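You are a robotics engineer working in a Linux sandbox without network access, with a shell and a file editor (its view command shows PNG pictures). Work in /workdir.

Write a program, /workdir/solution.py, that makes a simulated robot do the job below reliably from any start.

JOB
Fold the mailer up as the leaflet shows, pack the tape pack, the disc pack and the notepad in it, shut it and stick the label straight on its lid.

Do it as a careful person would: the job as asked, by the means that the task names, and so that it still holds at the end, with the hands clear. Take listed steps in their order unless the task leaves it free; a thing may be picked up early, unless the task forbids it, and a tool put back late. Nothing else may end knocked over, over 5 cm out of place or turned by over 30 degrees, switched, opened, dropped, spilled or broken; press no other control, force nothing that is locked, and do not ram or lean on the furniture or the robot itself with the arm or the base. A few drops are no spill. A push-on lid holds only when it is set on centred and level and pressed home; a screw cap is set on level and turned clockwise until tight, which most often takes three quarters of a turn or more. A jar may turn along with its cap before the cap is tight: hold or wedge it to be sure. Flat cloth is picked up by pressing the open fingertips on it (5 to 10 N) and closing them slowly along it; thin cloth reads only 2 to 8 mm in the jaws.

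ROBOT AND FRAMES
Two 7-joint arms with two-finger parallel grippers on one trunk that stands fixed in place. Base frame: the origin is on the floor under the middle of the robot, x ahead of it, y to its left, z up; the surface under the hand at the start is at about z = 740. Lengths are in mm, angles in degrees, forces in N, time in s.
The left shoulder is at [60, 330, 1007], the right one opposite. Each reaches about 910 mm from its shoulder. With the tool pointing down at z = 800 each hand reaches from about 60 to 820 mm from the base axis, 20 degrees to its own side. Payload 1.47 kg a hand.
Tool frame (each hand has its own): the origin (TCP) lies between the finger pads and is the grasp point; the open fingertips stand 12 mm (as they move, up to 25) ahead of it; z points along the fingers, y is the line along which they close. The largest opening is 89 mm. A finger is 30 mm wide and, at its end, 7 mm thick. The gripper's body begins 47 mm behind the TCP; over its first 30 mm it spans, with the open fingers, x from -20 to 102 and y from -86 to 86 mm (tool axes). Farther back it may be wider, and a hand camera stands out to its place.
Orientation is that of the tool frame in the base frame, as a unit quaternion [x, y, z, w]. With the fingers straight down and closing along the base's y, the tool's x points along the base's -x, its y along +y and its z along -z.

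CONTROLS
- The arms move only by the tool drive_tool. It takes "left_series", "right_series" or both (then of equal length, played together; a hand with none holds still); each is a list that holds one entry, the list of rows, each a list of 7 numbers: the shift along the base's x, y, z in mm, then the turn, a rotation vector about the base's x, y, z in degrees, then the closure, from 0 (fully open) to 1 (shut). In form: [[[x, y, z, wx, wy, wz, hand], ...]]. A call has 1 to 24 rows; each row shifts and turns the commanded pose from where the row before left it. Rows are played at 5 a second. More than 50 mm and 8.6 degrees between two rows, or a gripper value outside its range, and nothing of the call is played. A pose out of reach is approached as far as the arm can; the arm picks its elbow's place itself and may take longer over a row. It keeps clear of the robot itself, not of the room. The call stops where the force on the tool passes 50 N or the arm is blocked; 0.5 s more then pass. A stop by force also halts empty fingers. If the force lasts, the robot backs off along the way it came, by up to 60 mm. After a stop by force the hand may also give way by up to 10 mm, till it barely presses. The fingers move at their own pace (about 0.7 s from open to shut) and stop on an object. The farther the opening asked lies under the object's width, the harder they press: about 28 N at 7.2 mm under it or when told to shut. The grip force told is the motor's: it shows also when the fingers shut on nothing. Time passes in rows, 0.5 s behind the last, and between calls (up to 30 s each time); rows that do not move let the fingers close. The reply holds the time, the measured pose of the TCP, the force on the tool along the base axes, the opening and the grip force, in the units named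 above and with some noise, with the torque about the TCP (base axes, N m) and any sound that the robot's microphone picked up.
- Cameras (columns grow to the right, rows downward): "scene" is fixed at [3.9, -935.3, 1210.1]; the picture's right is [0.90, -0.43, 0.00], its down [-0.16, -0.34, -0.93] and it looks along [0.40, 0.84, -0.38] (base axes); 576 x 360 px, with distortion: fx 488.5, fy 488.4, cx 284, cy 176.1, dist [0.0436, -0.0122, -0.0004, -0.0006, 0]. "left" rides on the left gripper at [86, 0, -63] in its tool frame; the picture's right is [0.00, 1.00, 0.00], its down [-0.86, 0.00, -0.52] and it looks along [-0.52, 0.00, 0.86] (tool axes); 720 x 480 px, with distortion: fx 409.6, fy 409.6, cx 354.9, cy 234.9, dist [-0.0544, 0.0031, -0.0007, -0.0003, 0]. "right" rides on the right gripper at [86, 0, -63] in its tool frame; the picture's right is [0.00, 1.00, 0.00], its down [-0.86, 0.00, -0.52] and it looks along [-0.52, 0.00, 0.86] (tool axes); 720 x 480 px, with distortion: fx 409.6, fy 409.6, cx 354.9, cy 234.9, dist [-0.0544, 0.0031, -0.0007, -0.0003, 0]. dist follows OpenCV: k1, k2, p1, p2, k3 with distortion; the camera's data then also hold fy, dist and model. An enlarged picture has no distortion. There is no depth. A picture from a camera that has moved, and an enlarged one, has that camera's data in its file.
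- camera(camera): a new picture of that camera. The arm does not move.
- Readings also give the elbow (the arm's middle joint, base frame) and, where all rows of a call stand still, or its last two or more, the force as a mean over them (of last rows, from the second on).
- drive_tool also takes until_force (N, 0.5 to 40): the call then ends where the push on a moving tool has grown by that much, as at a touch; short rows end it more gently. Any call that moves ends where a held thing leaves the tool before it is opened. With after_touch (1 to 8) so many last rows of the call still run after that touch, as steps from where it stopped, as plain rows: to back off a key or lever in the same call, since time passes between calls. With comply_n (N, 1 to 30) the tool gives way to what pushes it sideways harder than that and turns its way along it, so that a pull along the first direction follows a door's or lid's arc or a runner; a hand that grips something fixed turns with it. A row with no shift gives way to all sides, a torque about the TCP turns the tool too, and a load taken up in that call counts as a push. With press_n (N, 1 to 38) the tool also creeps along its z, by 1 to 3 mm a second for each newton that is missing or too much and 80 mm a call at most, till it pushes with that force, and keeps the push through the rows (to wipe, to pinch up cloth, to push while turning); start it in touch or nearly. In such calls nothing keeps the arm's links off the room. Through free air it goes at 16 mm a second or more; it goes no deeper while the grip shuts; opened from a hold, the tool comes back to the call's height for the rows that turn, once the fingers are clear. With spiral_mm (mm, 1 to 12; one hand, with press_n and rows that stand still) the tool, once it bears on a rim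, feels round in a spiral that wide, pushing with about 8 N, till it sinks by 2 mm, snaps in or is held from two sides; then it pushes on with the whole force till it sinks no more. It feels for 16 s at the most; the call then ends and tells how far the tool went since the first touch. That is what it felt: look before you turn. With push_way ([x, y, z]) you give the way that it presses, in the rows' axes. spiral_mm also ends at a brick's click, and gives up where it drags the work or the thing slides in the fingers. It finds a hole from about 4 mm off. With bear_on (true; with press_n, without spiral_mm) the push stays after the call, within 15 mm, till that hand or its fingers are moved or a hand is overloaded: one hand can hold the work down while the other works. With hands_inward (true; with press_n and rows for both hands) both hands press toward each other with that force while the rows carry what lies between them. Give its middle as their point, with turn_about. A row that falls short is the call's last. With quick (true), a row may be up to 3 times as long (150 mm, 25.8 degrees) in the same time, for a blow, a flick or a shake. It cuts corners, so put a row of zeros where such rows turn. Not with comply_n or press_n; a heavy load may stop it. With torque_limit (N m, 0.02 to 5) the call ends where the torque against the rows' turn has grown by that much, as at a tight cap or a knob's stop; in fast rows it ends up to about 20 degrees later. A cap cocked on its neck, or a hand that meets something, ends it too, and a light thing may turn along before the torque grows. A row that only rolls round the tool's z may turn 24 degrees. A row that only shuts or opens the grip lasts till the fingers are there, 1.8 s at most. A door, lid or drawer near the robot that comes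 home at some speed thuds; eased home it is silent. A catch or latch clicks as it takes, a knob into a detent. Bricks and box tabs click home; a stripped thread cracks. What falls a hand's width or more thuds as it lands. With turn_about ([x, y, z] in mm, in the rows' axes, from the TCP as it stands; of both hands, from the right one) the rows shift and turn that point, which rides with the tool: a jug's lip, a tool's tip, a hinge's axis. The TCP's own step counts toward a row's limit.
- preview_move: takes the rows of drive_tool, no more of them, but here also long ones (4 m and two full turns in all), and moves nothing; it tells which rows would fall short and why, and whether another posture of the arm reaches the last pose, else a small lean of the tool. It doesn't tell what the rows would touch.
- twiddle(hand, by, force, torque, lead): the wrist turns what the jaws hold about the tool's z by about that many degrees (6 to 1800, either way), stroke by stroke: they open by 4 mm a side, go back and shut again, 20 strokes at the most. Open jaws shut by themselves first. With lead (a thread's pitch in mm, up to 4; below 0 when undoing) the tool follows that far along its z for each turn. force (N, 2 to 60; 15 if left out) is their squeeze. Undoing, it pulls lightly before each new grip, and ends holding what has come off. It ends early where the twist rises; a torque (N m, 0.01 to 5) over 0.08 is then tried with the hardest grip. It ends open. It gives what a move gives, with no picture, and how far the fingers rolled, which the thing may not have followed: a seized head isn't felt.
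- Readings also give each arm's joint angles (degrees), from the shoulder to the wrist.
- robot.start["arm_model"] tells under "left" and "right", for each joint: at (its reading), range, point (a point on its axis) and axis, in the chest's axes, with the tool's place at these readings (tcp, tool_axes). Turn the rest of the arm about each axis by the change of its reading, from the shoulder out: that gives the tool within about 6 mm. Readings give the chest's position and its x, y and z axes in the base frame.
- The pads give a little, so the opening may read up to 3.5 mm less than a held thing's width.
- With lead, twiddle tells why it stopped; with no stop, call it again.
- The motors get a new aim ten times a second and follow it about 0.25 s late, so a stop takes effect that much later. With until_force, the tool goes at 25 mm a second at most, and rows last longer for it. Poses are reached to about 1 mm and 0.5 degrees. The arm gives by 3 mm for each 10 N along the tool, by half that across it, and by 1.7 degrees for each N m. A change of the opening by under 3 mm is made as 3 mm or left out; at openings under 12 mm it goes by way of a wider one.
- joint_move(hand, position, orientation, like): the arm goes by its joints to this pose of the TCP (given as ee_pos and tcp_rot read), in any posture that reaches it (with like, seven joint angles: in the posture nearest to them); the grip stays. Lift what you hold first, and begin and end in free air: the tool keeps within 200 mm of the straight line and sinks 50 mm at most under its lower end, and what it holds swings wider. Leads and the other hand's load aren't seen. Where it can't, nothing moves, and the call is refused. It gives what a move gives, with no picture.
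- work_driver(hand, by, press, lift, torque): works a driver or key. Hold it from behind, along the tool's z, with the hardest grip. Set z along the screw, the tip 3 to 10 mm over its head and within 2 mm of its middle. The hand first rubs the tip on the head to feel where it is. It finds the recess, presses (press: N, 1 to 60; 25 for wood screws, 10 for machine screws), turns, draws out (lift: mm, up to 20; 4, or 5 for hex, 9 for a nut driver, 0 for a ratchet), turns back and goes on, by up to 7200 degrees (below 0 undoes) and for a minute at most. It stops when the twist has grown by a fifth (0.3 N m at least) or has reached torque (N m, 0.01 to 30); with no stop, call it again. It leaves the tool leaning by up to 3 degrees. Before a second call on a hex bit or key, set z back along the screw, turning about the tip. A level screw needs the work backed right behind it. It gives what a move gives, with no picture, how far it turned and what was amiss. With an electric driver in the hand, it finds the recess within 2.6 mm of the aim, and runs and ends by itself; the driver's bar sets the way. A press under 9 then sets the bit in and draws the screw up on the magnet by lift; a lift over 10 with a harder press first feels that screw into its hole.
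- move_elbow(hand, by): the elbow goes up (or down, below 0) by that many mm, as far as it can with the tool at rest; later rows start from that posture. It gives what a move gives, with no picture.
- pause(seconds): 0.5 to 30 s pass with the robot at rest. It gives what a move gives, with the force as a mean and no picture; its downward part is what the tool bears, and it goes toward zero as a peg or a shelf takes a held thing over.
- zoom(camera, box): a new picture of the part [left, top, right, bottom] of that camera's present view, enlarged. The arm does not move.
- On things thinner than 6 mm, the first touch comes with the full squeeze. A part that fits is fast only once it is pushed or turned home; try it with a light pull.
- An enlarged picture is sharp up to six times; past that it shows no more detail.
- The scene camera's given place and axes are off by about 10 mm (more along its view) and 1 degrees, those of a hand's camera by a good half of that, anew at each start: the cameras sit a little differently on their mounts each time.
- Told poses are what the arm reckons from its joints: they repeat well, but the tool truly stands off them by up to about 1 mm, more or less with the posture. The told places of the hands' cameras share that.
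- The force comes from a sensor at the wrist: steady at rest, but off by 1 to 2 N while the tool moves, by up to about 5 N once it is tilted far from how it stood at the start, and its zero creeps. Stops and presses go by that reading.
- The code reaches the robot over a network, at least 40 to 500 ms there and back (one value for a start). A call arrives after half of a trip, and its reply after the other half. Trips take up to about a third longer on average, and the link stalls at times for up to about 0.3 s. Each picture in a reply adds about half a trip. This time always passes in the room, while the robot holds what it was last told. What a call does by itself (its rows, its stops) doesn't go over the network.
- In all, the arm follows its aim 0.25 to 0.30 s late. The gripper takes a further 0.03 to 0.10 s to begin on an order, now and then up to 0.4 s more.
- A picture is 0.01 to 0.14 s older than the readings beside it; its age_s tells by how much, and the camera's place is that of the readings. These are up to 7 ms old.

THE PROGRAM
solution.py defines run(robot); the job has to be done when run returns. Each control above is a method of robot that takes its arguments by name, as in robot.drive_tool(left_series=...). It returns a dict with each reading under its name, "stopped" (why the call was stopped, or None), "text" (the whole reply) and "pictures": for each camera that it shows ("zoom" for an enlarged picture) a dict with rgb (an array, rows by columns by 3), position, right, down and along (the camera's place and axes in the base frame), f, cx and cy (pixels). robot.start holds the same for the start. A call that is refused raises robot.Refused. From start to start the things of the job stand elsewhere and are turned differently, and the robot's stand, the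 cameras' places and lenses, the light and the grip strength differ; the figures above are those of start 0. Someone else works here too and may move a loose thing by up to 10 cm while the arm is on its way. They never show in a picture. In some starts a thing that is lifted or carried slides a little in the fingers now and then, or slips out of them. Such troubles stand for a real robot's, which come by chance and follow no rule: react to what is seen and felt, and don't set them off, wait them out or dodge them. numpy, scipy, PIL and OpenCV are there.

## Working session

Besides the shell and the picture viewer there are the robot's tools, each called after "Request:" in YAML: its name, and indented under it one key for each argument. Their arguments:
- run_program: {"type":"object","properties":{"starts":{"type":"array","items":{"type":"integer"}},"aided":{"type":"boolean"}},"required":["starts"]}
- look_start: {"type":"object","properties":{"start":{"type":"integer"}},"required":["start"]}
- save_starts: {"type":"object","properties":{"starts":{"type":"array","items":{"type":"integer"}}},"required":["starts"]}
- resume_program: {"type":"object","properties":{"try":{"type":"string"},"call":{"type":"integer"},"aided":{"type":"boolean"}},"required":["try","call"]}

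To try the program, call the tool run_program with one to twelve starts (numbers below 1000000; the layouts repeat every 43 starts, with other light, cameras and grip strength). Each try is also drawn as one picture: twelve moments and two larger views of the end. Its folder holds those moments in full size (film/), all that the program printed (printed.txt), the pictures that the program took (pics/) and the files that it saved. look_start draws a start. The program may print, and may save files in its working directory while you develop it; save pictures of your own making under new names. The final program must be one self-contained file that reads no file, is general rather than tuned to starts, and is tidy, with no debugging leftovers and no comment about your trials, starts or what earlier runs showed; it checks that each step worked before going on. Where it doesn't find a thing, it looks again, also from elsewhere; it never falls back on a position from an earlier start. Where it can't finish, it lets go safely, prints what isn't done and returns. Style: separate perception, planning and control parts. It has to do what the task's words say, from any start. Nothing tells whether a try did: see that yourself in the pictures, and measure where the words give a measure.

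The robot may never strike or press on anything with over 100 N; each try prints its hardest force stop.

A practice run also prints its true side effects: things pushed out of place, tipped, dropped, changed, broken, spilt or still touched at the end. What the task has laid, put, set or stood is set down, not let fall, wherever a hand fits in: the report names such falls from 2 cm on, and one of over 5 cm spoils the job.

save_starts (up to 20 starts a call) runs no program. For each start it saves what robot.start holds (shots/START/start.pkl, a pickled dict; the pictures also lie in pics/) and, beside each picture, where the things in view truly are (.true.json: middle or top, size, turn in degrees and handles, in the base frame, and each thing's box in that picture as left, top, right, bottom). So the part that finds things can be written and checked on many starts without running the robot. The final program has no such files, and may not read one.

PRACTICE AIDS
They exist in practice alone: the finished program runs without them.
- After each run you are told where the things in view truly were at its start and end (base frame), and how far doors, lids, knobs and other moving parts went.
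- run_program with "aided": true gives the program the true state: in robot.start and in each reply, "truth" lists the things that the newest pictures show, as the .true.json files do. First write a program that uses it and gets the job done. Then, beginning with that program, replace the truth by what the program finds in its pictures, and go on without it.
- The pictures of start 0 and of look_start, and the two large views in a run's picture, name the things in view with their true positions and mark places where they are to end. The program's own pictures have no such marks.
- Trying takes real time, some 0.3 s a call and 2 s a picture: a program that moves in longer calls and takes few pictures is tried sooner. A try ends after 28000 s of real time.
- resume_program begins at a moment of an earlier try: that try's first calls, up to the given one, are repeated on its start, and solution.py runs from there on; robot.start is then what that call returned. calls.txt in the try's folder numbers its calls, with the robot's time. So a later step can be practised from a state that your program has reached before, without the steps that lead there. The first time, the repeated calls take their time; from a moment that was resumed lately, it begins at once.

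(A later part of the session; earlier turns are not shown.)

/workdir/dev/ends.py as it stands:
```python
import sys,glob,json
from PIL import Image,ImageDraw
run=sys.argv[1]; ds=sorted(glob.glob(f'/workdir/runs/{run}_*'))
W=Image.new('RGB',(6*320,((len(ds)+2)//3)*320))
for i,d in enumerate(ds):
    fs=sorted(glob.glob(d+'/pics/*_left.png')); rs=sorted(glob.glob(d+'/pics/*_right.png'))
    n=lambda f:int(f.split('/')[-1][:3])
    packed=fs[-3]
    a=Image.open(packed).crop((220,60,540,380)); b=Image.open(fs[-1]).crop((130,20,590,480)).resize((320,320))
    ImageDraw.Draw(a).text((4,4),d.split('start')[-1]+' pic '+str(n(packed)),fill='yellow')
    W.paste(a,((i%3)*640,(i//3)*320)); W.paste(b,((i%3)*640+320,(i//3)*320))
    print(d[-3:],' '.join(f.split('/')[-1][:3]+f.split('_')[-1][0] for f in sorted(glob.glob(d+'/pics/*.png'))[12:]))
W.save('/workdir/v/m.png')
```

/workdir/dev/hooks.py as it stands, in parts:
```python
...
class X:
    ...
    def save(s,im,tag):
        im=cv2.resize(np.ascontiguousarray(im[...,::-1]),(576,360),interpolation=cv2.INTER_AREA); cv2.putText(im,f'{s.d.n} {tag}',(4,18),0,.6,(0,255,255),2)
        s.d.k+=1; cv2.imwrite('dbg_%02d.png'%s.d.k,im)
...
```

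Request:
run_program:
  starts: [610,611,612,613,614,615,616,617,618,648]

```text
start 610: the program ran to its end; ended at 869 s after 440 calls; force stops 0; side effects: none; picture: runs/108_start610/film.png
truly, at the start (base frame, mm): mailer middle [474.0, -205.0, 741.0], turned -100.0 degrees; tape pack middle [376.0, 179.0, 756.0], turned -89.0 degrees; mailer inside top [478.0, -205.0, 743.0], turned -100.0 degrees; disc pack middle [476.0, 174.0, 756.0], turned -96.0 degrees; notepad middle [576.0, 170.0, 756.0], turned -87.0 degrees; label middle [425.0, -569.0, 815.0], turned -102.0 degrees; mailer right outer wall middle [449.0, -342.0, 741.0], turned to 0.0 degrees (shut 90.0, open 0.0); mailer right wall top middle [442.0, -381.0, 741.0], turned to 0.0 degrees (shut 90.0, open 0.0); mailer right back ear middle [546.0, -348.0, 741.0], turned to 0.0 degrees (shut 90.0, open 0.0); mailer right front ear middle [356.0, -313.0, 741.0], turned to -0.0 degrees (shut 90.0, open 0.0); mailer back wall middle [571.0, -222.0, 741.0], turned to -0.0 degrees (shut 90.0, open 0.0); mailer front wall middle [378.0, -187.0, 741.0], turned to 0.0 degrees (shut 90.0, open 0.0); mailer right inner wall middle [435.0, -420.0, 741.0], turned to 0.0 degrees (shut 90.0, open 0.0); mailer right lid wing middle [644.0, -357.0, 741.0], turned to 0.0 degrees (shut 90.0, open 0.0); mailer lid middle [666.0, -240.0, 741.0], turned to -0.0 degrees (shut 90.0, open 0.0); mailer left outer wall middle [499.0, -67.0, 741.0], turned to 0.0 degrees (shut 90.0, open 0.0)
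truly, at the end (base frame, mm): label middle [468.0, -155.0, 814.0], turned -89.0 degrees; cream t-shirt middle [656.0, 449.0, 775.0], its own corners (two of the hem, then the upper outer ends) [[624.0, 437.0, 753.0], [650.0, 431.0, 746.0], [714.0, 363.0, 746.0], [628.0, 549.0, 747.0]], the middle of its top edge [699.0, 466.0, 747.0], 21% lying open; plywood tub middle [655.0, 450.0, 780.0], turned -90.0 degrees; goods board middle [476.0, 174.0, 744.0], turned -92.0 degrees; mailer right wall top middle [470.0, -236.0, 814.0], turned to 92.3 degrees (shut 90.0, open 0.0); label feeder middle [461.0, -577.0, 777.0], turned -102.0 degrees
truly, parts that move: mailer right outer wall turns from 90 (shut) to 0 (open) degrees: 0 at the start, 0 to 90.3 on the way, 89.6 at the end; mailer right wall top turns from 90 (shut) to 0 (open) degrees: 0 at the start, 0 to 97.7 on the way, 92.3 at the end; mailer right back ear turns from 90 (shut) to 0 (open) degrees: 0 at the start, -5.7 to 148.7 on the way, 89.6 at the end; mailer right front ear turns from 90 (shut) to 0 (open) degrees: -0 at the start, -36.2 to 144.8 on the way, 89.5 at the end; mailer back wall turns from 90 (shut) to 0 (open) degrees: -0 at the start, -0 to 144.3 on the way, 90.7 at the end; mailer front wall turns from 90 (shut) to 0 (open) degrees: 0 at the start, 0 to 150.3 on the way, 89.4 at the end; mailer right inner wall turns from 90 (shut) to 0 (open) degrees: 0 at the start, 0 to 109.1 on the way, 87.2 at the end; mailer right lid wing turns from 90 (shut) to 0 (open) degrees: 0 at the start, -0.7 to 156.2 on the way, 91.8 at the end
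The mailer is folded, packed, shut and labelled.

start 611: the program ran to its end; ended at 862 s after 425 calls; force stops 0; side effects: none; picture: runs/108_start611/film.png
truly, at the start (base frame, mm): mailer middle [345.0, -67.0, 741.0], turned -99.0 degrees; tape pack middle [286.0, 337.0, 756.0], turned -88.0 degrees; mailer inside top [349.0, -68.0, 743.0], turned -99.0 degrees; disc pack middle [386.0, 336.0, 756.0], turned -95.0 degrees; notepad middle [486.0, 334.0, 756.0], turned -86.0 degrees; label middle [335.0, -440.0, 815.0], turned -64.0 degrees; mailer right back ear middle [421.0, -209.0, 741.0], turned to 0.0 degrees (shut 90.0, open 0.0); mailer right lid wing middle [518.0, -216.0, 741.0], turned to 0.0 degrees (shut 90.0, open 0.0); mailer back wall middle [442.0, -83.0, 741.0], turned to -0.0 degrees (shut 90.0, open 0.0); mailer lid middle [537.0, -98.0, 741.0], turned to -0.0 degrees (shut 90.0, open 0.0); mailer right outer wall middle [323.0, -206.0, 741.0], turned to 0.0 degrees (shut 90.0, open 0.0); mailer right wall top middle [317.0, -245.0, 741.0], turned to 0.0 degrees (shut 90.0, open 0.0); mailer tuck flap middle [629.0, -113.0, 741.0], turned to -0.0 degrees (shut 90.0, open 0.0); mailer right inner wall middle [311.0, -284.0, 741.0], turned to 0.0 degrees (shut 90.0, open 0.0); mailer left lid wing middle [556.0, 20.0, 741.0], turned to 0.0 degrees (shut 90.0, open 0.0); mailer left back ear middle [461.0, 43.0, 741.0], turned to 0.0 degrees (shut 90.0, open 0.0)
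truly, at the end (base frame, mm): label middle [472.0, -91.0, 814.0], turned -91.0 degrees; goods board middle [386.0, 336.0, 744.0], turned -91.0 degrees; cream t-shirt middle [556.0, 599.0, 775.0], its own corners (two of the hem, then the upper outer ends) [[524.0, 587.0, 753.0], [549.0, 581.0, 746.0], [614.0, 513.0, 746.0], [528.0, 699.0, 747.0]], the middle of its top edge [599.0, 616.0, 747.0], 21% lying open; plywood tub middle [555.0, 600.0, 780.0], turned -90.0 degrees; label feeder middle [368.0, -424.0, 777.0], turned -64.0 degrees
truly, parts that move: mailer right back ear turns from 90 (shut) to 0 (open) degrees: 0 at the start, -7.9 to 148.2 on the way, 89.6 at the end; mailer right lid wing turns from 90 (shut) to 0 (open) degrees: 0 at the start, -0.8 to 154 on the way, 90.5 at the end; mailer back wall turns from 90 (shut) to 0 (open) degrees: -0 at the start, -0 to 145.5 on the way, 90.7 at the end; mailer lid turns from 90 (shut) to 0 (open) degrees: -0 at the start, -2.6 to 91.5 on the way, 91.5 at the end; mailer right outer wall turns from 90 (shut) to 0 (open) degrees: 0 at the start, 0 to 90.4 on the way, 89.6 at the end; mailer right wall top turns from 90 (shut) to 0 (open) degrees: 0 at the start, -0.1 to 98.2 on the way, 92.6 at the end; mailer tuck flap turns from 90 (shut) to 0 (open) degrees: -0 at the start, -0.8 to 104.4 on the way, 88.1 at the end; mailer right inner wall turns from 90 (shut) to 0 (open) degrees: 0 at the start, -0.1 to 108.4 on the way, 86.8 at the end
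The mailer is folded, packed, shut and labelled.

start 612: the program ran to its end; ended at 890 s after 405 calls; force stops 0; side effects: none; picture: runs/108_start612/film.png
truly, at the start (base frame, mm): mailer middle [461.0, -155.0, 741.0], turned -94.0 degrees; tape pack middle [340.0, 195.0, 756.0], turned -87.0 degrees; mailer inside top [465.0, -156.0, 743.0], turned -94.0 degrees; disc pack middle [440.0, 195.0, 756.0], turned -94.0 degrees; notepad middle [540.0, 195.0, 756.0], turned -85.0 degrees; label middle [443.0, -549.0, 815.0], turned -86.0 degrees; mailer left inner wall middle [478.0, 63.0, 741.0], turned to 0.0 degrees (shut 90.0, open 0.0); goods board middle [440.0, 195.0, 744.0], turned -90.0 degrees; mailer left wall top middle [475.0, 24.0, 741.0], turned to 0.0 degrees (shut 90.0, open 0.0); mailer left outer wall middle [472.0, -16.0, 741.0], turned to 0.0 degrees (shut 90.0, open 0.0); mailer left front ear middle [374.0, -21.0, 741.0], turned to -0.0 degrees (shut 90.0, open 0.0); mailer right front ear middle [355.0, -275.0, 741.0], turned to -0.0 degrees (shut 90.0, open 0.0); mailer front wall middle [363.0, -148.0, 741.0], turned to 0.0 degrees (shut 90.0, open 0.0); mailer right outer wall middle [450.0, -295.0, 741.0], turned to 0.0 degrees (shut 90.0, open 0.0); mailer left back ear middle [567.0, -36.0, 741.0], turned to 0.0 degrees (shut 90.0, open 0.0); mailer right wall top middle [447.0, -335.0, 741.0], turned to 0.0 degrees (shut 90.0, open 0.0)
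truly, at the end (base frame, mm): label middle [470.0, -132.0, 814.0], turned -90.0 degrees; cream t-shirt middle [606.0, 449.0, 775.0], its own corners (two of the hem, then the upper outer ends) [[574.0, 437.0, 753.0], [600.0, 431.0, 746.0], [664.0, 363.0, 746.0], [578.0, 549.0, 747.0]], the middle of its top edge [649.0, 466.0, 747.0], 21% lying open; plywood tub middle [605.0, 450.0, 780.0], turned -90.0 degrees; goods board middle [440.0, 195.0, 744.0], turned -90.0 degrees; mailer right wall top middle [471.0, -213.0, 814.0], turned to 91.7 degrees (shut 90.0, open 0.0); label feeder middle [480.0, -546.0, 777.0], turned -86.0 degrees
truly, parts that move: mailer left inner wall turns from 90 (shut) to 0 (open) degrees: 0 at the start, 0 to 109.4 on the way, 90.6 at the end; mailer left wall top turns from 90 (shut) to 0 (open) degrees: 0 at the start, 0 to 98.4 on the way, 88.8 at the end; mailer left outer wall turns from 90 (shut) to 0 (open) degrees: 0 at the start, 0 to 90.2 on the way, 89.6 at the end; mailer left front ear turns from 90 (shut) to 0 (open) degrees: -0 at the start, -34.8 to 143.3 on the way, 89.5 at the end; mailer right front ear turns from 90 (shut) to 0 (open) degrees: -0 at the start, -34.8 to 146.3 on the way, 89.5 at the end; mailer front wall turns from 90 (shut) to 0 (open) degrees: 0 at the start, 0 to 150 on the way, 89.4 at the end; mailer right outer wall turns from 90 (shut) to 0 (open) degrees: 0 at the start, 0 to 90.2 on the way, 89.6 at the end; mailer left back ear turns from 90 (shut) to 0 (open) degrees: 0 at the start, -18.2 to 150.1 on the way, 89.6 at the end
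The mailer is folded, packed, shut and labelled.

start 613: the program ran to its end; ended at 803 s after 409 calls; force stops 0; side effects: none; picture: runs/108_start613/film.png
truly, at the start (base frame, mm): mailer middle [356.0, -39.0, 741.0], turned -116.0 degrees; tape pack middle [291.0, 335.0, 756.0], turned -84.0 degrees; mailer inside top [360.0, -41.0, 743.0], turned -116.0 degrees; disc pack middle [391.0, 339.0, 756.0], turned -91.0 degrees; notepad middle [491.0, 344.0, 756.0], turned -82.0 degrees; label middle [258.0, -399.0, 815.0], turned -98.0 degrees; mailer back wall middle [444.0, -82.0, 741.0], turned to -0.0 degrees (shut 90.0, open 0.0); mailer left back ear middle [499.0, 33.0, 741.0], turned to 0.0 degrees (shut 90.0, open 0.0); mailer lid middle [531.0, -125.0, 741.0], turned to -0.0 degrees (shut 90.0, open 0.0); mailer left lid wing middle [584.0, -18.0, 741.0], turned to 0.0 degrees (shut 90.0, open 0.0); mailer left outer wall middle [418.0, 87.0, 741.0], turned to 0.0 degrees (shut 90.0, open 0.0); mailer right back ear middle [387.0, -196.0, 741.0], turned to 0.0 degrees (shut 90.0, open 0.0); mailer left wall top middle [436.0, 122.0, 741.0], turned to 0.0 degrees (shut 90.0, open 0.0); mailer right lid wing middle [478.0, -232.0, 741.0], turned to 0.0 degrees (shut 90.0, open 0.0); mailer tuck flap middle [614.0, -166.0, 741.0], turned to -0.0 degrees (shut 90.0, open 0.0); mailer front wall middle [269.0, 4.0, 741.0], turned to 0.0 degrees (shut 90.0, open 0.0)
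truly, at the end (base frame, mm): label middle [473.0, -90.0, 814.0], turned -90.0 degrees; goods board middle [391.0, 339.0, 744.0], turned -87.0 degrees; cream t-shirt middle [556.0, 599.0, 775.0], its own corners (two of the hem, then the upper outer ends) [[524.0, 587.0, 753.0], [549.0, 581.0, 746.0], [614.0, 513.0, 746.0], [528.0, 699.0, 747.0]], the middle of its top edge [599.0, 616.0, 747.0], 21% lying open; plywood tub middle [555.0, 600.0, 780.0], turned -90.0 degrees; label feeder middle [295.0, -405.0, 777.0], turned -98.0 degrees
truly, parts that move: mailer back wall turns from 90 (shut) to 0 (open) degrees: -0 at the start, -0 to 144.2 on the way, 90.7 at the end; mailer left back ear turns from 90 (shut) to 0 (open) degrees: 0 at the start, -18.1 to 146.6 on the way, 89.6 at the end; mailer lid turns from 90 (shut) to 0 (open) degrees: -0 at the start, -2.1 to 91.5 on the way, 91.5 at the end; mailer left lid wing turns from 90 (shut) to 0 (open) degrees: 0 at the start, -1.1 to 156.2 on the way, 91.9 at the end; mailer left outer wall turns from 90 (shut) to 0 (open) degrees: 0 at the start, 0 to 90.2 on the way, 89.6 at the end; mailer right back ear turns from 90 (shut) to 0 (open) degrees: 0 at the start, -5.5 to 147.2 on the way, 89.6 at the end; mailer left wall top turns from 90 (shut) to 0 (open) degrees: 0 at the start, 0 to 98.1 on the way, 88.7 at the end; mailer right lid wing turns from 90 (shut) to 0 (open) degrees: 0 at the start, -0.8 to 157.5 on the way, 92.5 at the end
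The mailer is folded, packed, shut and labelled.

start 614: the program ran to its end; ended at 860 s after 433 calls; force stops 0; side effects: none; picture: runs/108_start614/film.png
truly, at the start (base frame, mm): mailer middle [359.0, -32.0, 741.0], turned -70.0 degrees; tape pack middle [350.0, 350.0, 756.0], turned -87.0 degrees; mailer inside top [363.0, -31.0, 743.0], turned -70.0 degrees; disc pack middle [450.0, 350.0, 756.0], turned -94.0 degrees; notepad middle [550.0, 349.0, 756.0], turned -85.0 degrees; label middle [441.0, -392.0, 815.0], turned -106.0 degrees; mailer right outer wall middle [407.0, -163.0, 741.0], turned to 0.0 degrees (shut 90.0, open 0.0); mailer back wall middle [451.0, 2.0, 741.0], turned to -0.0 degrees (shut 90.0, open 0.0); mailer front wall middle [267.0, -66.0, 741.0], turned to 0.0 degrees (shut 90.0, open 0.0); mailer right back ear middle [494.0, -118.0, 741.0], turned to 0.0 degrees (shut 90.0, open 0.0); mailer right wall top middle [421.0, -201.0, 741.0], turned to 0.0 degrees (shut 90.0, open 0.0); mailer right front ear middle [312.0, -185.0, 741.0], turned to -0.0 degrees (shut 90.0, open 0.0); mailer right inner wall middle [435.0, -238.0, 741.0], turned to 0.0 degrees (shut 90.0, open 0.0); goods board middle [450.0, 350.0, 744.0], turned -90.0 degrees; mailer left outer wall middle [311.0, 99.0, 741.0], turned to 0.0 degrees (shut 90.0, open 0.0); mailer lid middle [542.0, 35.0, 741.0], turned to -0.0 degrees (shut 90.0, open 0.0)
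truly, at the end (base frame, mm): label middle [471.0, -90.0, 814.0], turned -91.0 degrees; goods board middle [450.0, 350.0, 744.0], turned -90.0 degrees; cream t-shirt middle [606.0, 599.0, 775.0], its own corners (two of the hem, then the upper outer ends) [[574.0, 587.0, 753.0], [599.0, 581.0, 746.0], [664.0, 513.0, 746.0], [578.0, 699.0, 747.0]], the middle of its top edge [649.0, 616.0, 747.0], 21% lying open; plywood tub middle [605.0, 600.0, 780.0], turned -90.0 degrees; label feeder middle [477.0, -402.0, 777.0], turned -106.0 degrees
truly, parts that move: mailer right outer wall turns from 90 (shut) to 0 (open) degrees: 0 at the start, 0 to 90.3 on the way, 89.6 at the end; mailer back wall turns from 90 (shut) to 0 (open) degrees: -0 at the start, -0 to 143.9 on the way, 90.7 at the end; mailer front wall turns from 90 (shut) to 0 (open) degrees: 0 at the start, 0 to 150.2 on the way, 89.3 at the end; mailer right back ear turns from 90 (shut) to 0 (open) degrees: 0 at the start, -5.1 to 147.2 on the way, 89.6 at the end; mailer right wall top turns from 90 (shut) to 0 (open) degrees: 0 at the start, 0 to 94.2 on the way, 91.6 at the end; mailer right front ear turns from 90 (shut) to 0 (open) degrees: -0 at the start, -35.8 to 144.4 on the way, 89.5 at the end; mailer right inner wall turns from 90 (shut) to 0 (open) degrees: 0 at the start, 0 to 109.4 on the way, 87.9 at the end; mailer left outer wall turns from 90 (shut) to 0 (open) degrees: 0 at the start, 0 to 90 on the way, 89.6 at the end
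The mailer is folded, packed, shut and labelled.

start 615: the program ran to its end; ended at 853 s after 452 calls; force stops 0; side effects: none; picture: runs/108_start615/film.png
truly, at the start (base frame, mm): mailer middle [348.0, -174.0, 741.0], turned -85.0 degrees; tape pack middle [362.0, 190.0, 756.0], turned -89.0 degrees; mailer inside top [352.0, -174.0, 743.0], turned -85.0 degrees; disc pack middle [462.0, 186.0, 756.0], turned -96.0 degrees; notepad middle [562.0, 182.0, 756.0], turned -87.0 degrees; label middle [347.0, -544.0, 815.0], turned -127.0 degrees; mailer right back ear middle [457.0, -292.0, 741.0], turned to 0.0 degrees (shut 90.0, open 0.0); mailer right outer wall middle [362.0, -314.0, 741.0], turned to 0.0 degrees (shut 90.0, open 0.0); mailer right wall top middle [365.0, -353.0, 741.0], turned to 0.0 degrees (shut 90.0, open 0.0); mailer right lid wing middle [553.0, -275.0, 741.0], turned to 0.0 degrees (shut 90.0, open 0.0); mailer back wall middle [446.0, -165.0, 741.0], turned to -0.0 degrees (shut 90.0, open 0.0); mailer right inner wall middle [369.0, -392.0, 741.0], turned to 0.0 degrees (shut 90.0, open 0.0); mailer left inner wall middle [328.0, 44.0, 741.0], turned to 0.0 degrees (shut 90.0, open 0.0); mailer lid middle [542.0, -156.0, 741.0], turned to -0.0 degrees (shut 90.0, open 0.0); mailer left wall top middle [332.0, 5.0, 741.0], turned to 0.0 degrees (shut 90.0, open 0.0); goods board middle [462.0, 186.0, 744.0], turned -92.0 degrees
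truly, at the end (base frame, mm): label middle [468.0, -146.0, 814.0], turned -90.0 degrees; cream t-shirt middle [606.0, 449.0, 775.0], its own corners (two of the hem, then the upper outer ends) [[574.0, 437.0, 753.0], [600.0, 431.0, 746.0], [664.0, 363.0, 746.0], [578.0, 549.0, 747.0]], the middle of its top edge [649.0, 466.0, 747.0], 21% lying open; plywood tub middle [605.0, 450.0, 780.0], turned -90.0 degrees; goods board middle [462.0, 182.0, 744.0], turned -92.0 degrees; mailer right wall top middle [472.0, -227.0, 814.0], turned to 91.4 degrees (shut 90.0, open 0.0); label feeder middle [377.0, -566.0, 777.0], turned -127.0 degrees
truly, parts that move: mailer right back ear turns from 90 (shut) to 0 (open) degrees: 0 at the start, -7.1 to 147.2 on the way, 89.6 at the end; mailer right outer wall turns from 90 (shut) to 0 (open) degrees: 0 at the start, 0 to 90.3 on the way, 89.6 at the end; mailer right wall top turns from 90 (shut) to 0 (open) degrees: 0 at the start, -0.1 to 98.3 on the way, 91.4 at the end; mailer right lid wing turns from 90 (shut) to 0 (open) degrees: 0 at the start, -1.1 to 156.6 on the way, 92.3 at the end; mailer back wall turns from 90 (shut) to 0 (open) degrees: -0 at the start, -0 to 145 on the way, 90.7 at the end; mailer right inner wall turns from 90 (shut) to 0 (open) degrees: 0 at the start, -0.1 to 108.9 on the way, 88 at the end; mailer left inner wall turns from 90 (shut) to 0 (open) degrees: 0 at the start, 0 to 109.4 on the way, 87.6 at the end; mailer lid turns from 90 (shut) to 0 (open) degrees: -0 at the start, -2.1 to 91.5 on the way, 91.5 at the end
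The mailer is folded, packed, shut and labelled.

start 616: the program ran to its end; ended at 793 s after 410 calls; force stops 0; side effects: none; picture: runs/108_start616/film.png
truly, at the start (base frame, mm): mailer middle [440.0, -104.0, 741.0], turned -134.0 degrees; tape pack middle [288.0, 239.0, 756.0], turned -85.0 degrees; mailer inside top [443.0, -107.0, 743.0], turned -134.0 degrees; disc pack middle [388.0, 243.0, 756.0], turned -92.0 degrees; notepad middle [487.0, 247.0, 756.0], turned -83.0 degrees; label middle [404.0, -469.0, 815.0], turned -120.0 degrees; mailer back wall middle [511.0, -172.0, 741.0], turned to -0.0 degrees (shut 90.0, open 0.0); mailer right outer wall middle [343.0, -205.0, 741.0], turned to 0.0 degrees (shut 90.0, open 0.0); mailer right back ear middle [421.0, -263.0, 741.0], turned to 0.0 degrees (shut 90.0, open 0.0); mailer front wall middle [369.0, -36.0, 741.0], turned to 0.0 degrees (shut 90.0, open 0.0); mailer right wall top middle [315.0, -234.0, 741.0], turned to 0.0 degrees (shut 90.0, open 0.0); mailer right front ear middle [282.0, -129.0, 741.0], turned to -0.0 degrees (shut 90.0, open 0.0); mailer lid middle [580.0, -239.0, 741.0], turned to -0.0 degrees (shut 90.0, open 0.0); mailer left back ear middle [598.0, -79.0, 741.0], turned to 0.0 degrees (shut 90.0, open 0.0); mailer right lid wing middle [498.0, -325.0, 741.0], turned to 0.0 degrees (shut 90.0, open 0.0); mailer left outer wall middle [537.0, -3.0, 741.0], turned to 0.0 degrees (shut 90.0, open 0.0)
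truly, at the end (base frame, mm): label middle [468.0, -90.0, 814.0], turned -91.0 degrees; cream t-shirt middle [556.0, 499.0, 775.0], its own corners (two of the hem, then the upper outer ends) [[524.0, 487.0, 753.0], [550.0, 481.0, 746.0], [614.0, 413.0, 746.0], [528.0, 599.0, 747.0]], the middle of its top edge [599.0, 516.0, 747.0], 21% lying open; plywood tub middle [555.0, 500.0, 780.0], turned -90.0 degrees; goods board middle [388.0, 243.0, 744.0], turned -88.0 degrees; label feeder middle [436.0, -487.0, 777.0], turned -120.0 degrees
truly, parts that move: mailer back wall turns from 90 (shut) to 0 (open) degrees: -0 at the start, -0 to 144.6 on the way, 90.7 at the end; mailer right outer wall turns from 90 (shut) to 0 (open) degrees: 0 at the start, 0 to 90.4 on the way, 89.6 at the end; mailer right back ear turns from 90 (shut) to 0 (open) degrees: 0 at the start, -6.5 to 148.3 on the way, 89.6 at the end; mailer front wall turns from 90 (shut) to 0 (open) degrees: 0 at the start, 0 to 150.4 on the way, 89.3 at the end; mailer right wall top turns from 90 (shut) to 0 (open) degrees: 0 at the start, 0 to 97.3 on the way, 91.7 at the end; mailer right front ear turns from 90 (shut) to 0 (open) degrees: -0 at the start, -36.5 to 142.9 on the way, 89.5 at the end; mailer lid turns from 90 (shut) to 0 (open) degrees: -0 at the start, -2.6 to 91.5 on the way, 91.5 at the end; mailer left back ear turns from 90 (shut) to 0 (open) degrees: 0 at the start, -18.9 to 146.8 on the way, 89.6 at the end
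The mailer is folded, packed, shut and labelled.

start 617: the program ran to its end; ended at 912 s after 414 calls; force stops 0; side effects: none; picture: runs/108_start617/film.png
truly, at the start (base frame, mm): mailer middle [517.0, -209.0, 741.0], turned -68.0 degrees; tape pack middle [390.0, 183.0, 756.0], turned -84.0 degrees; mailer inside top [520.0, -208.0, 743.0], turned -68.0 degrees; disc pack middle [490.0, 188.0, 756.0], turned -91.0 degrees; notepad middle [590.0, 193.0, 756.0], turned -82.0 degrees; label middle [453.0, -561.0, 815.0], turned -113.0 degrees; mailer right front ear middle [474.0, -363.0, 741.0], turned to -0.0 degrees (shut 90.0, open 0.0); mailer front wall middle [426.0, -245.0, 741.0], turned to 0.0 degrees (shut 90.0, open 0.0); mailer right outer wall middle [568.0, -339.0, 741.0], turned to 0.0 degrees (shut 90.0, open 0.0); mailer right wall top middle [583.0, -376.0, 741.0], turned to 0.0 degrees (shut 90.0, open 0.0); mailer right inner wall middle [597.0, -413.0, 741.0], turned to 0.0 degrees (shut 90.0, open 0.0); mailer left inner wall middle [436.0, -5.0, 741.0], turned to 0.0 degrees (shut 90.0, open 0.0); mailer right back ear middle [653.0, -292.0, 741.0], turned to 0.0 degrees (shut 90.0, open 0.0); mailer back wall middle [608.0, -173.0, 741.0], turned to -0.0 degrees (shut 90.0, open 0.0); mailer left wall top middle [451.0, -42.0, 741.0], turned to 0.0 degrees (shut 90.0, open 0.0); mailer left front ear middle [380.0, -126.0, 741.0], turned to -0.0 degrees (shut 90.0, open 0.0)
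truly, at the end (base frame, mm): label middle [467.0, -145.0, 814.0], turned -91.0 degrees; cream t-shirt middle [656.0, 449.0, 775.0], its own corners (two of the hem, then the upper outer ends) [[624.0, 437.0, 753.0], [650.0, 431.0, 746.0], [714.0, 363.0, 746.0], [628.0, 549.0, 747.0]], the middle of its top edge [699.0, 466.0, 747.0], 21% lying open; plywood tub middle [655.0, 450.0, 780.0], turned -90.0 degrees; goods board middle [490.0, 188.0, 744.0], turned -87.0 degrees; mailer right wall top middle [468.0, -224.0, 814.0], turned to 91.0 degrees (shut 90.0, open 0.0); label feeder middle [487.0, -575.0, 777.0], turned -113.0 degrees
truly, parts that move: mailer right front ear turns from 90 (shut) to 0 (open) degrees: -0 at the start, -36.3 to 144.4 on the way, 89.5 at the end; mailer front wall turns from 90 (shut) to 0 (open) degrees: 0 at the start, 0 to 150.3 on the way, 89.4 at the end; mailer right outer wall turns from 90 (shut) to 0 (open) degrees: 0 at the start, 0 to 90.3 on the way, 89.6 at the end; mailer right wall top turns from 90 (shut) to 0 (open) degrees: 0 at the start, 0 to 97.9 on the way, 91 at the end; mailer right inner wall turns from 90 (shut) to 0 (open) degrees: 0 at the start, 0 to 109.3 on the way, 88.4 at the end; mailer left inner wall turns from 90 (shut) to 0 (open) degrees: 0 at the start, 0 to 109.4 on the way, 91.5 at the end; mailer right back ear turns from 90 (shut) to 0 (open) degrees: 0 at the start, -6.4 to 146.8 on the way, 89.6 at the end; mailer back wall turns from 90 (shut) to 0 (open) degrees: -0 at the start, -0 to 144.5 on the way, 90.7 at the end
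The mailer is folded, packed, shut and labelled.

start 618: the program ran to its end; ended at 861 s after 410 calls; force stops 0; side effects: none; picture: runs/108_start618/film.png
truly, at the start (base frame, mm): mailer middle [349.0, -86.0, 741.0], turned -67.0 degrees; tape pack middle [282.0, 253.0, 756.0], turned -87.0 degrees; mailer inside top [352.0, -85.0, 743.0], turned -67.0 degrees; disc pack middle [382.0, 254.0, 756.0], turned -94.0 degrees; notepad middle [482.0, 254.0, 756.0], turned -85.0 degrees; label middle [263.0, -345.0, 815.0], turned -105.0 degrees; mailer right back ear middle [488.0, -165.0, 741.0], turned to 0.0 degrees (shut 90.0, open 0.0); mailer back wall middle [439.0, -47.0, 741.0], turned to -0.0 degrees (shut 90.0, open 0.0); mailer right outer wall middle [405.0, -215.0, 741.0], turned to 0.0 degrees (shut 90.0, open 0.0); mailer right wall top middle [420.0, -251.0, 741.0], turned to 0.0 degrees (shut 90.0, open 0.0); mailer right lid wing middle [575.0, -118.0, 741.0], turned to 0.0 degrees (shut 90.0, open 0.0); mailer lid middle [527.0, -9.0, 741.0], turned to -0.0 degrees (shut 90.0, open 0.0); mailer right inner wall middle [436.0, -287.0, 741.0], turned to 0.0 degrees (shut 90.0, open 0.0); mailer right front ear middle [311.0, -242.0, 741.0], turned to -0.0 degrees (shut 90.0, open 0.0); mailer front wall middle [259.0, -125.0, 741.0], turned to 0.0 degrees (shut 90.0, open 0.0); mailer left back ear middle [387.0, 69.0, 741.0], turned to 0.0 degrees (shut 90.0, open 0.0)
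truly, at the end (base frame, mm): label middle [492.0, -72.0, 814.0], turned -90.0 degrees; cream t-shirt middle [556.0, 548.0, 775.0], its own corners (two of the hem, then the upper outer ends) [[524.0, 537.0, 753.0], [550.0, 530.0, 746.0], [614.0, 462.0, 746.0], [529.0, 648.0, 747.0]], the middle of its top edge [600.0, 565.0, 747.0], 21% lying open; plywood tub middle [555.0, 550.0, 780.0], turned -90.0 degrees; goods board middle [382.0, 254.0, 744.0], turned -90.0 degrees; label feeder middle [299.0, -355.0, 777.0], turned -105.0 degrees; mailer left wall top middle [490.0, 49.0, 814.0], turned to 90.4 degrees (shut 90.0, open 0.0)
truly, parts that move: mailer right back ear turns from 90 (shut) to 0 (open) degrees: 0 at the start, -6.8 to 147.3 on the way, 89.6 at the end; mailer back wall turns from 90 (shut) to 0 (open) degrees: -0 at the start, -0 to 144.8 on the way, 90.7 at the end; mailer right outer wall turns from 90 (shut) to 0 (open) degrees: 0 at the start, 0 to 90.3 on the way, 89.6 at the end; mailer right wall top turns from 90 (shut) to 0 (open) degrees: 0 at the start, 0 to 97.7 on the way, 91.6 at the end; mailer right lid wing turns from 90 (shut) to 0 (open) degrees: 0 at the start, -0.8 to 157.6 on the way, 92.9 at the end; mailer lid turns from 90 (shut) to 0 (open) degrees: -0 at the start, -2.3 to 91.5 on the way, 91.5 at the end; mailer right inner wall turns from 90 (shut) to 0 (open) degrees: 0 at the start, 0 to 109.1 on the way, 87.8 at the end; mailer right front ear turns from 90 (shut) to 0 (open) degrees: -0 at the start, -33 to 143.3 on the way, 89.5 at the end
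The mailer is folded, packed, shut and labelled.

start 648: the program ran to its end; ended at 966 s after 439 calls; force stops 1, the hardest at 50 N; side effects: none; picture: runs/108_start648/film.png
truly, at the start (base frame, mm): mailer middle [389.0, -164.0, 741.0], turned -60.0 degrees; tape pack middle [302.0, 236.0, 756.0], turned -88.0 degrees; mailer inside top [393.0, -162.0, 743.0], turned -60.0 degrees; disc pack middle [402.0, 235.0, 756.0], turned -95.0 degrees; notepad middle [502.0, 234.0, 756.0], turned -86.0 degrees; label middle [345.0, -534.0, 815.0], turned -73.0 degrees; goods board middle [402.0, 235.0, 744.0], turned -91.0 degrees; mailer left lid wing middle [498.0, 37.0, 741.0], turned to 0.0 degrees (shut 90.0, open 0.0); mailer left back ear middle [409.0, -5.0, 741.0], turned to 0.0 degrees (shut 90.0, open 0.0); mailer right outer wall middle [459.0, -285.0, 741.0], turned to 0.0 degrees (shut 90.0, open 0.0); mailer front wall middle [305.0, -212.0, 741.0], turned to 0.0 degrees (shut 90.0, open 0.0); mailer right front ear middle [369.0, -322.0, 741.0], turned to -0.0 degrees (shut 90.0, open 0.0); mailer right wall top middle [479.0, -319.0, 741.0], turned to 0.0 degrees (shut 90.0, open 0.0); mailer left inner wall middle [280.0, 26.0, 741.0], turned to 0.0 degrees (shut 90.0, open 0.0); mailer back wall middle [474.0, -115.0, 741.0], turned to -0.0 degrees (shut 90.0, open 0.0); mailer right back ear middle [537.0, -226.0, 741.0], turned to 0.0 degrees (shut 90.0, open 0.0)
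truly, at the end (base frame, mm): label middle [467.0, -90.0, 814.0], turned -90.0 degrees; cream t-shirt middle [556.0, 499.0, 775.0], its own corners (two of the hem, then the upper outer ends) [[524.0, 487.0, 753.0], [550.0, 481.0, 746.0], [614.0, 413.0, 746.0], [528.0, 599.0, 747.0]], the middle of its top edge [599.0, 516.0, 747.0], 21% lying open; plywood tub middle [555.0, 500.0, 780.0], turned -90.0 degrees; goods board middle [402.0, 235.0, 744.0], turned -91.0 degrees; label feeder middle [381.0, -523.0, 777.0], turned -73.0 degrees
truly, parts that move: mailer left lid wing turns from 90 (shut) to 0 (open) degrees: 0 at the start, -0.7 to 154.6 on the way, 90.9 at the end; mailer left back ear turns from 90 (shut) to 0 (open) degrees: 0 at the start, -17.4 to 146.5 on the way, 89.6 at the end; mailer right outer wall turns from 90 (shut) to 0 (open) degrees: 0 at the start, 0 to 90.3 on the way, 89.6 at the end; mailer front wall turns from 90 (shut) to 0 (open) degrees: 0 at the start, 0 to 150.5 on the way, 89.4 at the end; mailer right front ear turns from 90 (shut) to 0 (open) degrees: -0 at the start, -37.1 to 143.7 on the way, 89.5 at the end; mailer right wall top turns from 90 (shut) to 0 (open) degrees: 0 at the start, 0 to 98.2 on the way, 90.7 at the end; mailer left inner wall turns from 90 (shut) to 0 (open) degrees: 0 at the start, 0 to 109 on the way, 89.4 at the end; mailer back wall turns from 90 (shut) to 0 (open) degrees: -0 at the start, -0 to 143.9 on the way, 90.7 at the end
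The mailer is folded, packed, shut and labelled.
```

```bash
cd /workdir; cmp solution.py v/solution_108.py && echo same; python3 dev/ends.py 108
```

```text
same
610 047r 050r 052r 079l 096l 130l 141r 162r 168r 178l 199l 213r 233r 260l 264l 266l 282l 285l 288l 304l 307l 309l 322l 325l 329l 333l 337l 357l 359l 402r 422r 431r 434r 438r 452l 492l
611 046l 058l 067r 069r 071r 097l 114l 147l 157r 178r 184r 194l 214l 229r 248r 275l 279l 281l 297l 300l 303l 319l 322l 324l 340l 342l 385r 405r 414r 418r 422r 435l 476l
612 045r 047r 074l 092l 126l 136r 157r 163r 173l 194l 208r 228r 256l 259l 261l 277l 281l 283l 299l 302l 304l 320l 322l 365r 385r 394r 397r 401r 415l 455l
613 046r 048r 051r 076l 093l 126l 136r 157r 164r 174l 194l 209r 228r 256l 259l 261l 277l 281l 283l 299l 302l 304l 320l 322l 365r 385r 394r 397r 401r 415l 455l
614 052l 061r 063r 065r 079r 081r 106l 123l 155l 165r 186r 192r 202l 222l 237r 256r 284l 287l 289l 305l 308l 311l 327l 330l 332l 348l 350l 393r 413r 421r 424r 429r 442l 483l
615 045l 056l 065r 068r 070r 095l 112l 145l 155r 176r 182r 192l 213l 227r 247r 274l 277l 279l 292l 296l 300l 304l 324l 327l 329l 345l 349l 351l 366l 368l 411r 431r 441r 444r 448r 462l 502l
616 046r 049r 051r 077l 095l 128l 138r 159r 166r 176l 196l 211r 230r 258l 261l 263l 280l 283l 285l 301l 304l 306l 322l 324l 368r 388r 397r 400r 404r 418l 458l
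617 046r 048r 074l 092l 125l 135r 156r 163r 173l 193l 208r 227r 255l 258l 260l 277l 280l 282l 298l 301l 304l 310l 312l 328l 330l 373r 393r 402r 405r 410r 423l 464l
618 047r 049r 052r 078l 095l 129l 139r 160r 167r 177l 197l 212r 231r 259l 262l 264l 280l 284l 286l 302l 305l 307l 323l 325l 368r 388r 398r 401r 405r 419l 459l
648 046l 058l 067r 070r 072r 085r 088r 090r 115l 132l 164l 174r 195r 202r 211l 232l 246r 265r 293l 296l 298l 314l 317l 320l 335l 339l 341l 357l 359l 402r 422r 430r 433r 437r 451l 492l
```

View /workdir/v/m.png

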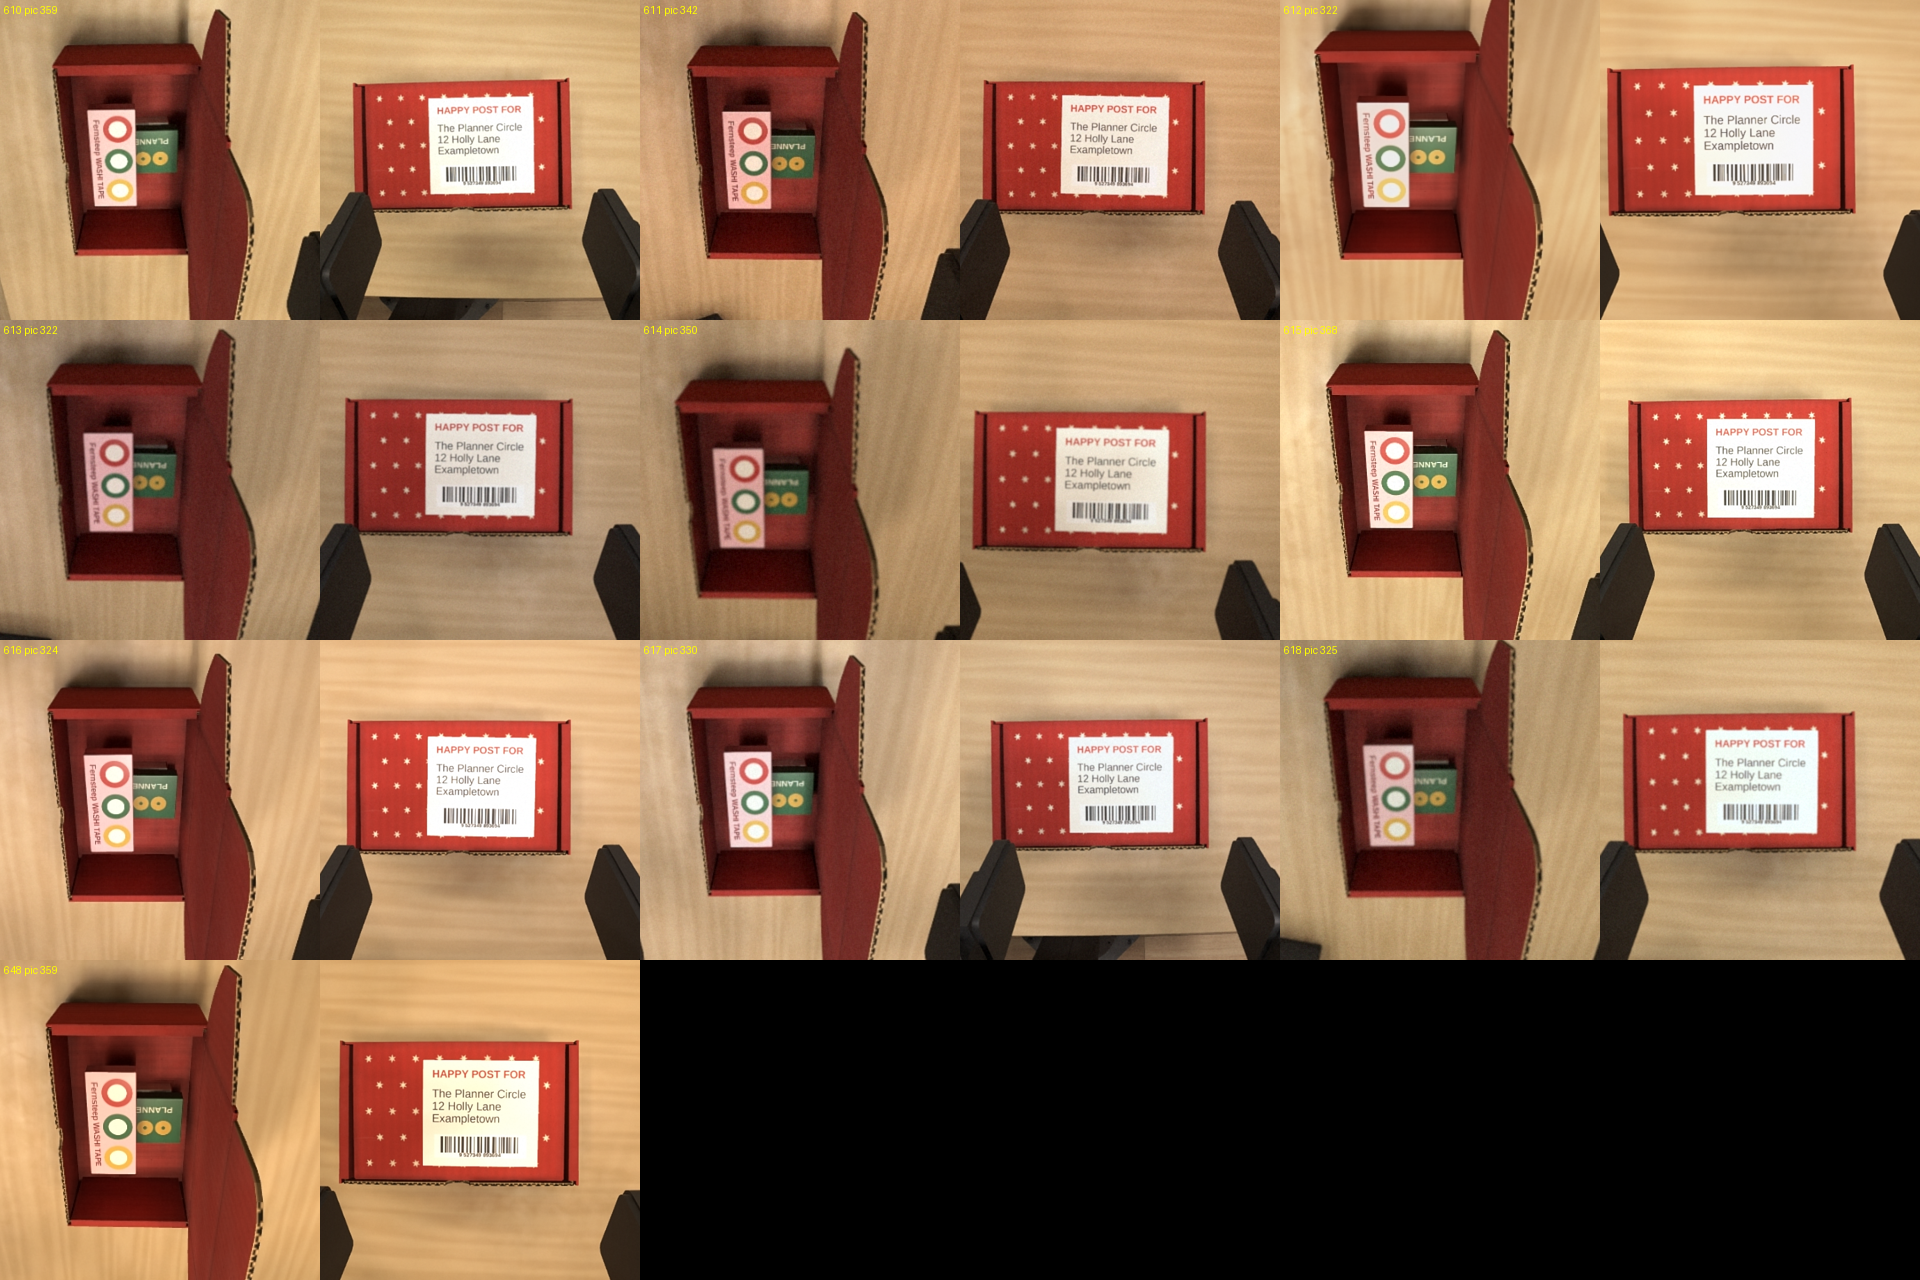

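```bash
cd /workdir; grep -i "stop\|force" runs/108_start648/calls.txt | head; sed -n 52,72p runs/108_start648/calls.txt | tr '\n' ';'; echo; python3 - <<'E'
from PIL import Image,ImageDraw
first={610:282,611:297,612:277,613:277,614:305,615:324,616:280,617:277,618:280,648:314}
ev=[(610,'322_left'),(610,'325_left'),(615,'292_left'),(615,'296_left'),(615,'349_left'),(617,'304_left'),(617,'310_left'),(614,'079_right'),(648,'072_right'),(648,'085_right')]
W=Image.new('RGB',(5*384,4*256))
for i,(s,f) in enumerate([(s,'%03d_left'%n) for s,n in first.items()]+ev):
    im=Image.open(f'runs/108_start{s}/pics/{f}.png').resize((384,256)); ImageDraw.Draw(im).text((4,4),f'{s} {f}',fill='blue'); W.paste(im,(i%5*384,i//5*256))
W.save('v/m.png')
E
```

```text
52 99.1 s drive_tool;53 99.4 s camera;54 101.3 s drive_tool;55 101.6 s camera;56 103.0 s drive_tool;57 103.4 s camera;58 105.5 s drive_tool;59 107.2 s drive_tool;60 108.9 s drive_tool;61 112.0 s drive_tool;62 114.0 s drive_tool;63 116.4 s drive_tool;64 118.1 s drive_tool;65 119.7 s drive_tool;66 121.0 s drive_tool;67 121.3 s camera;68 122.6 s drive_tool;69 124.5 s drive_tool;70 124.8 s camera;71 126.3 s drive_tool;72 126.6 s camera;
```

View /workdir/v/m.png

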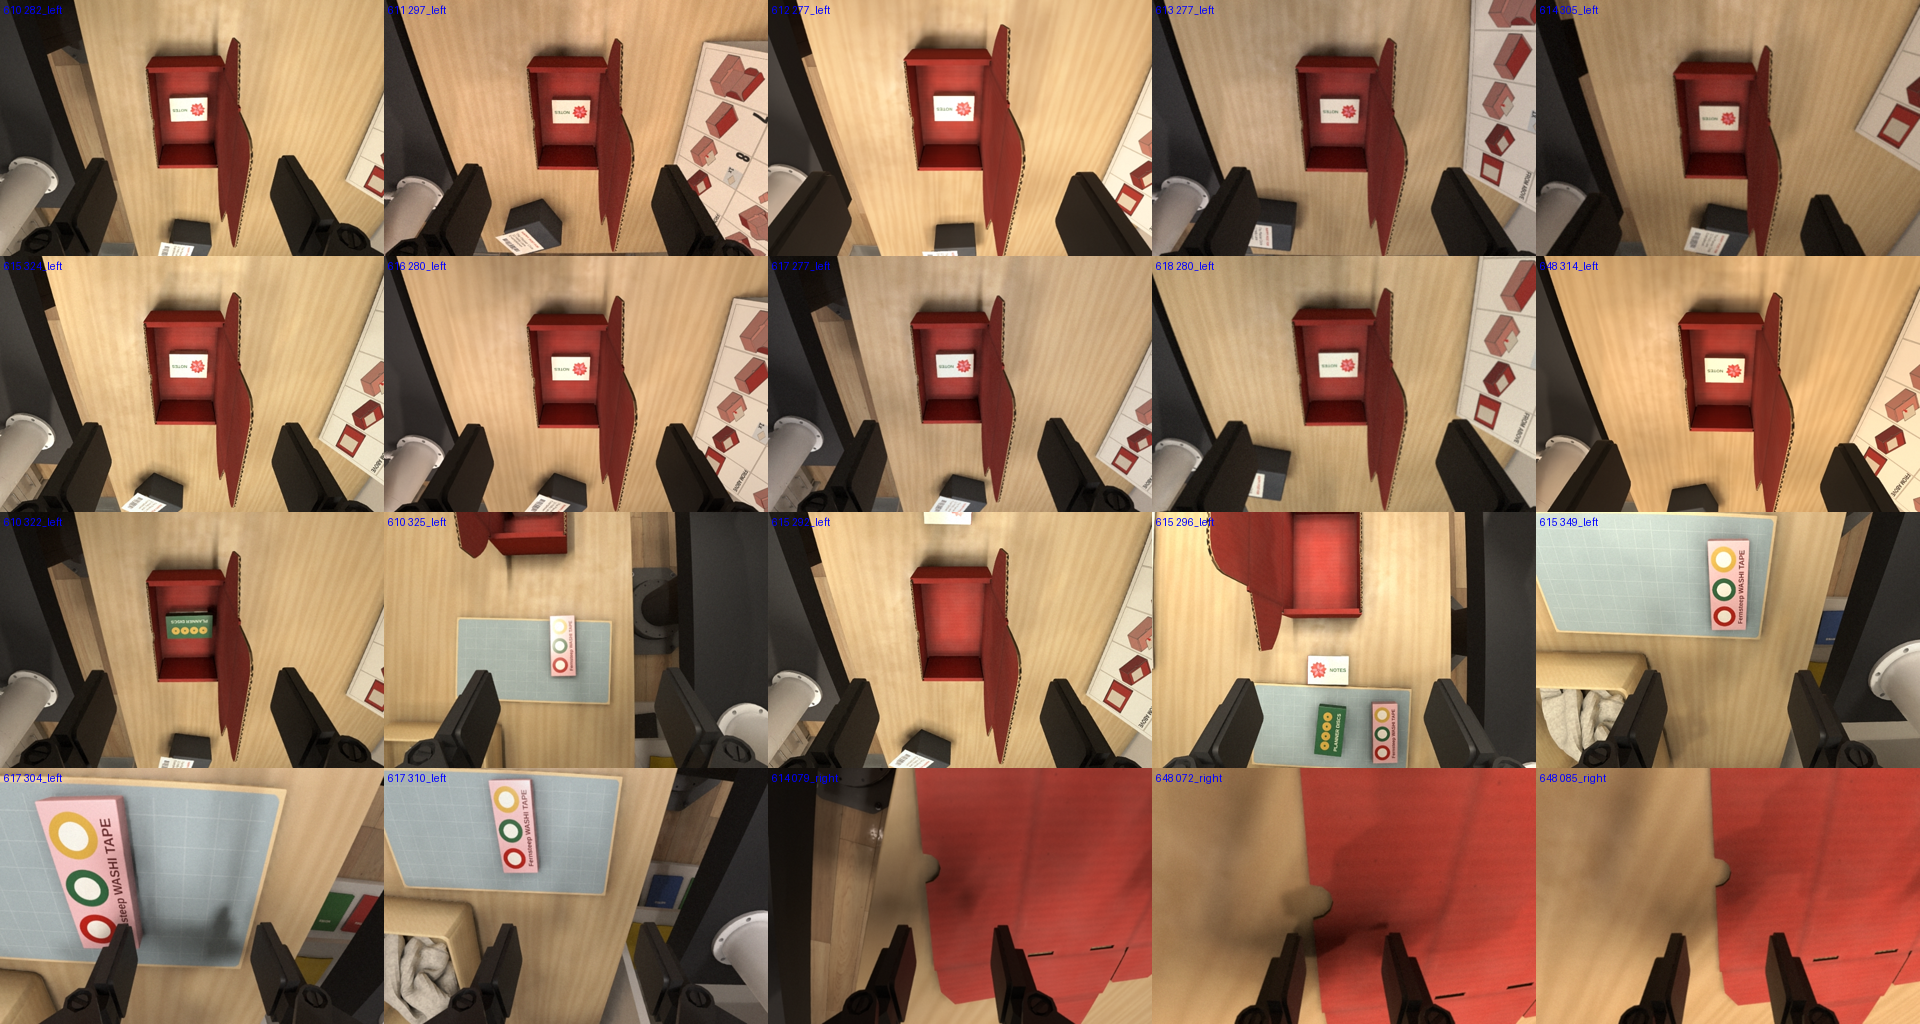

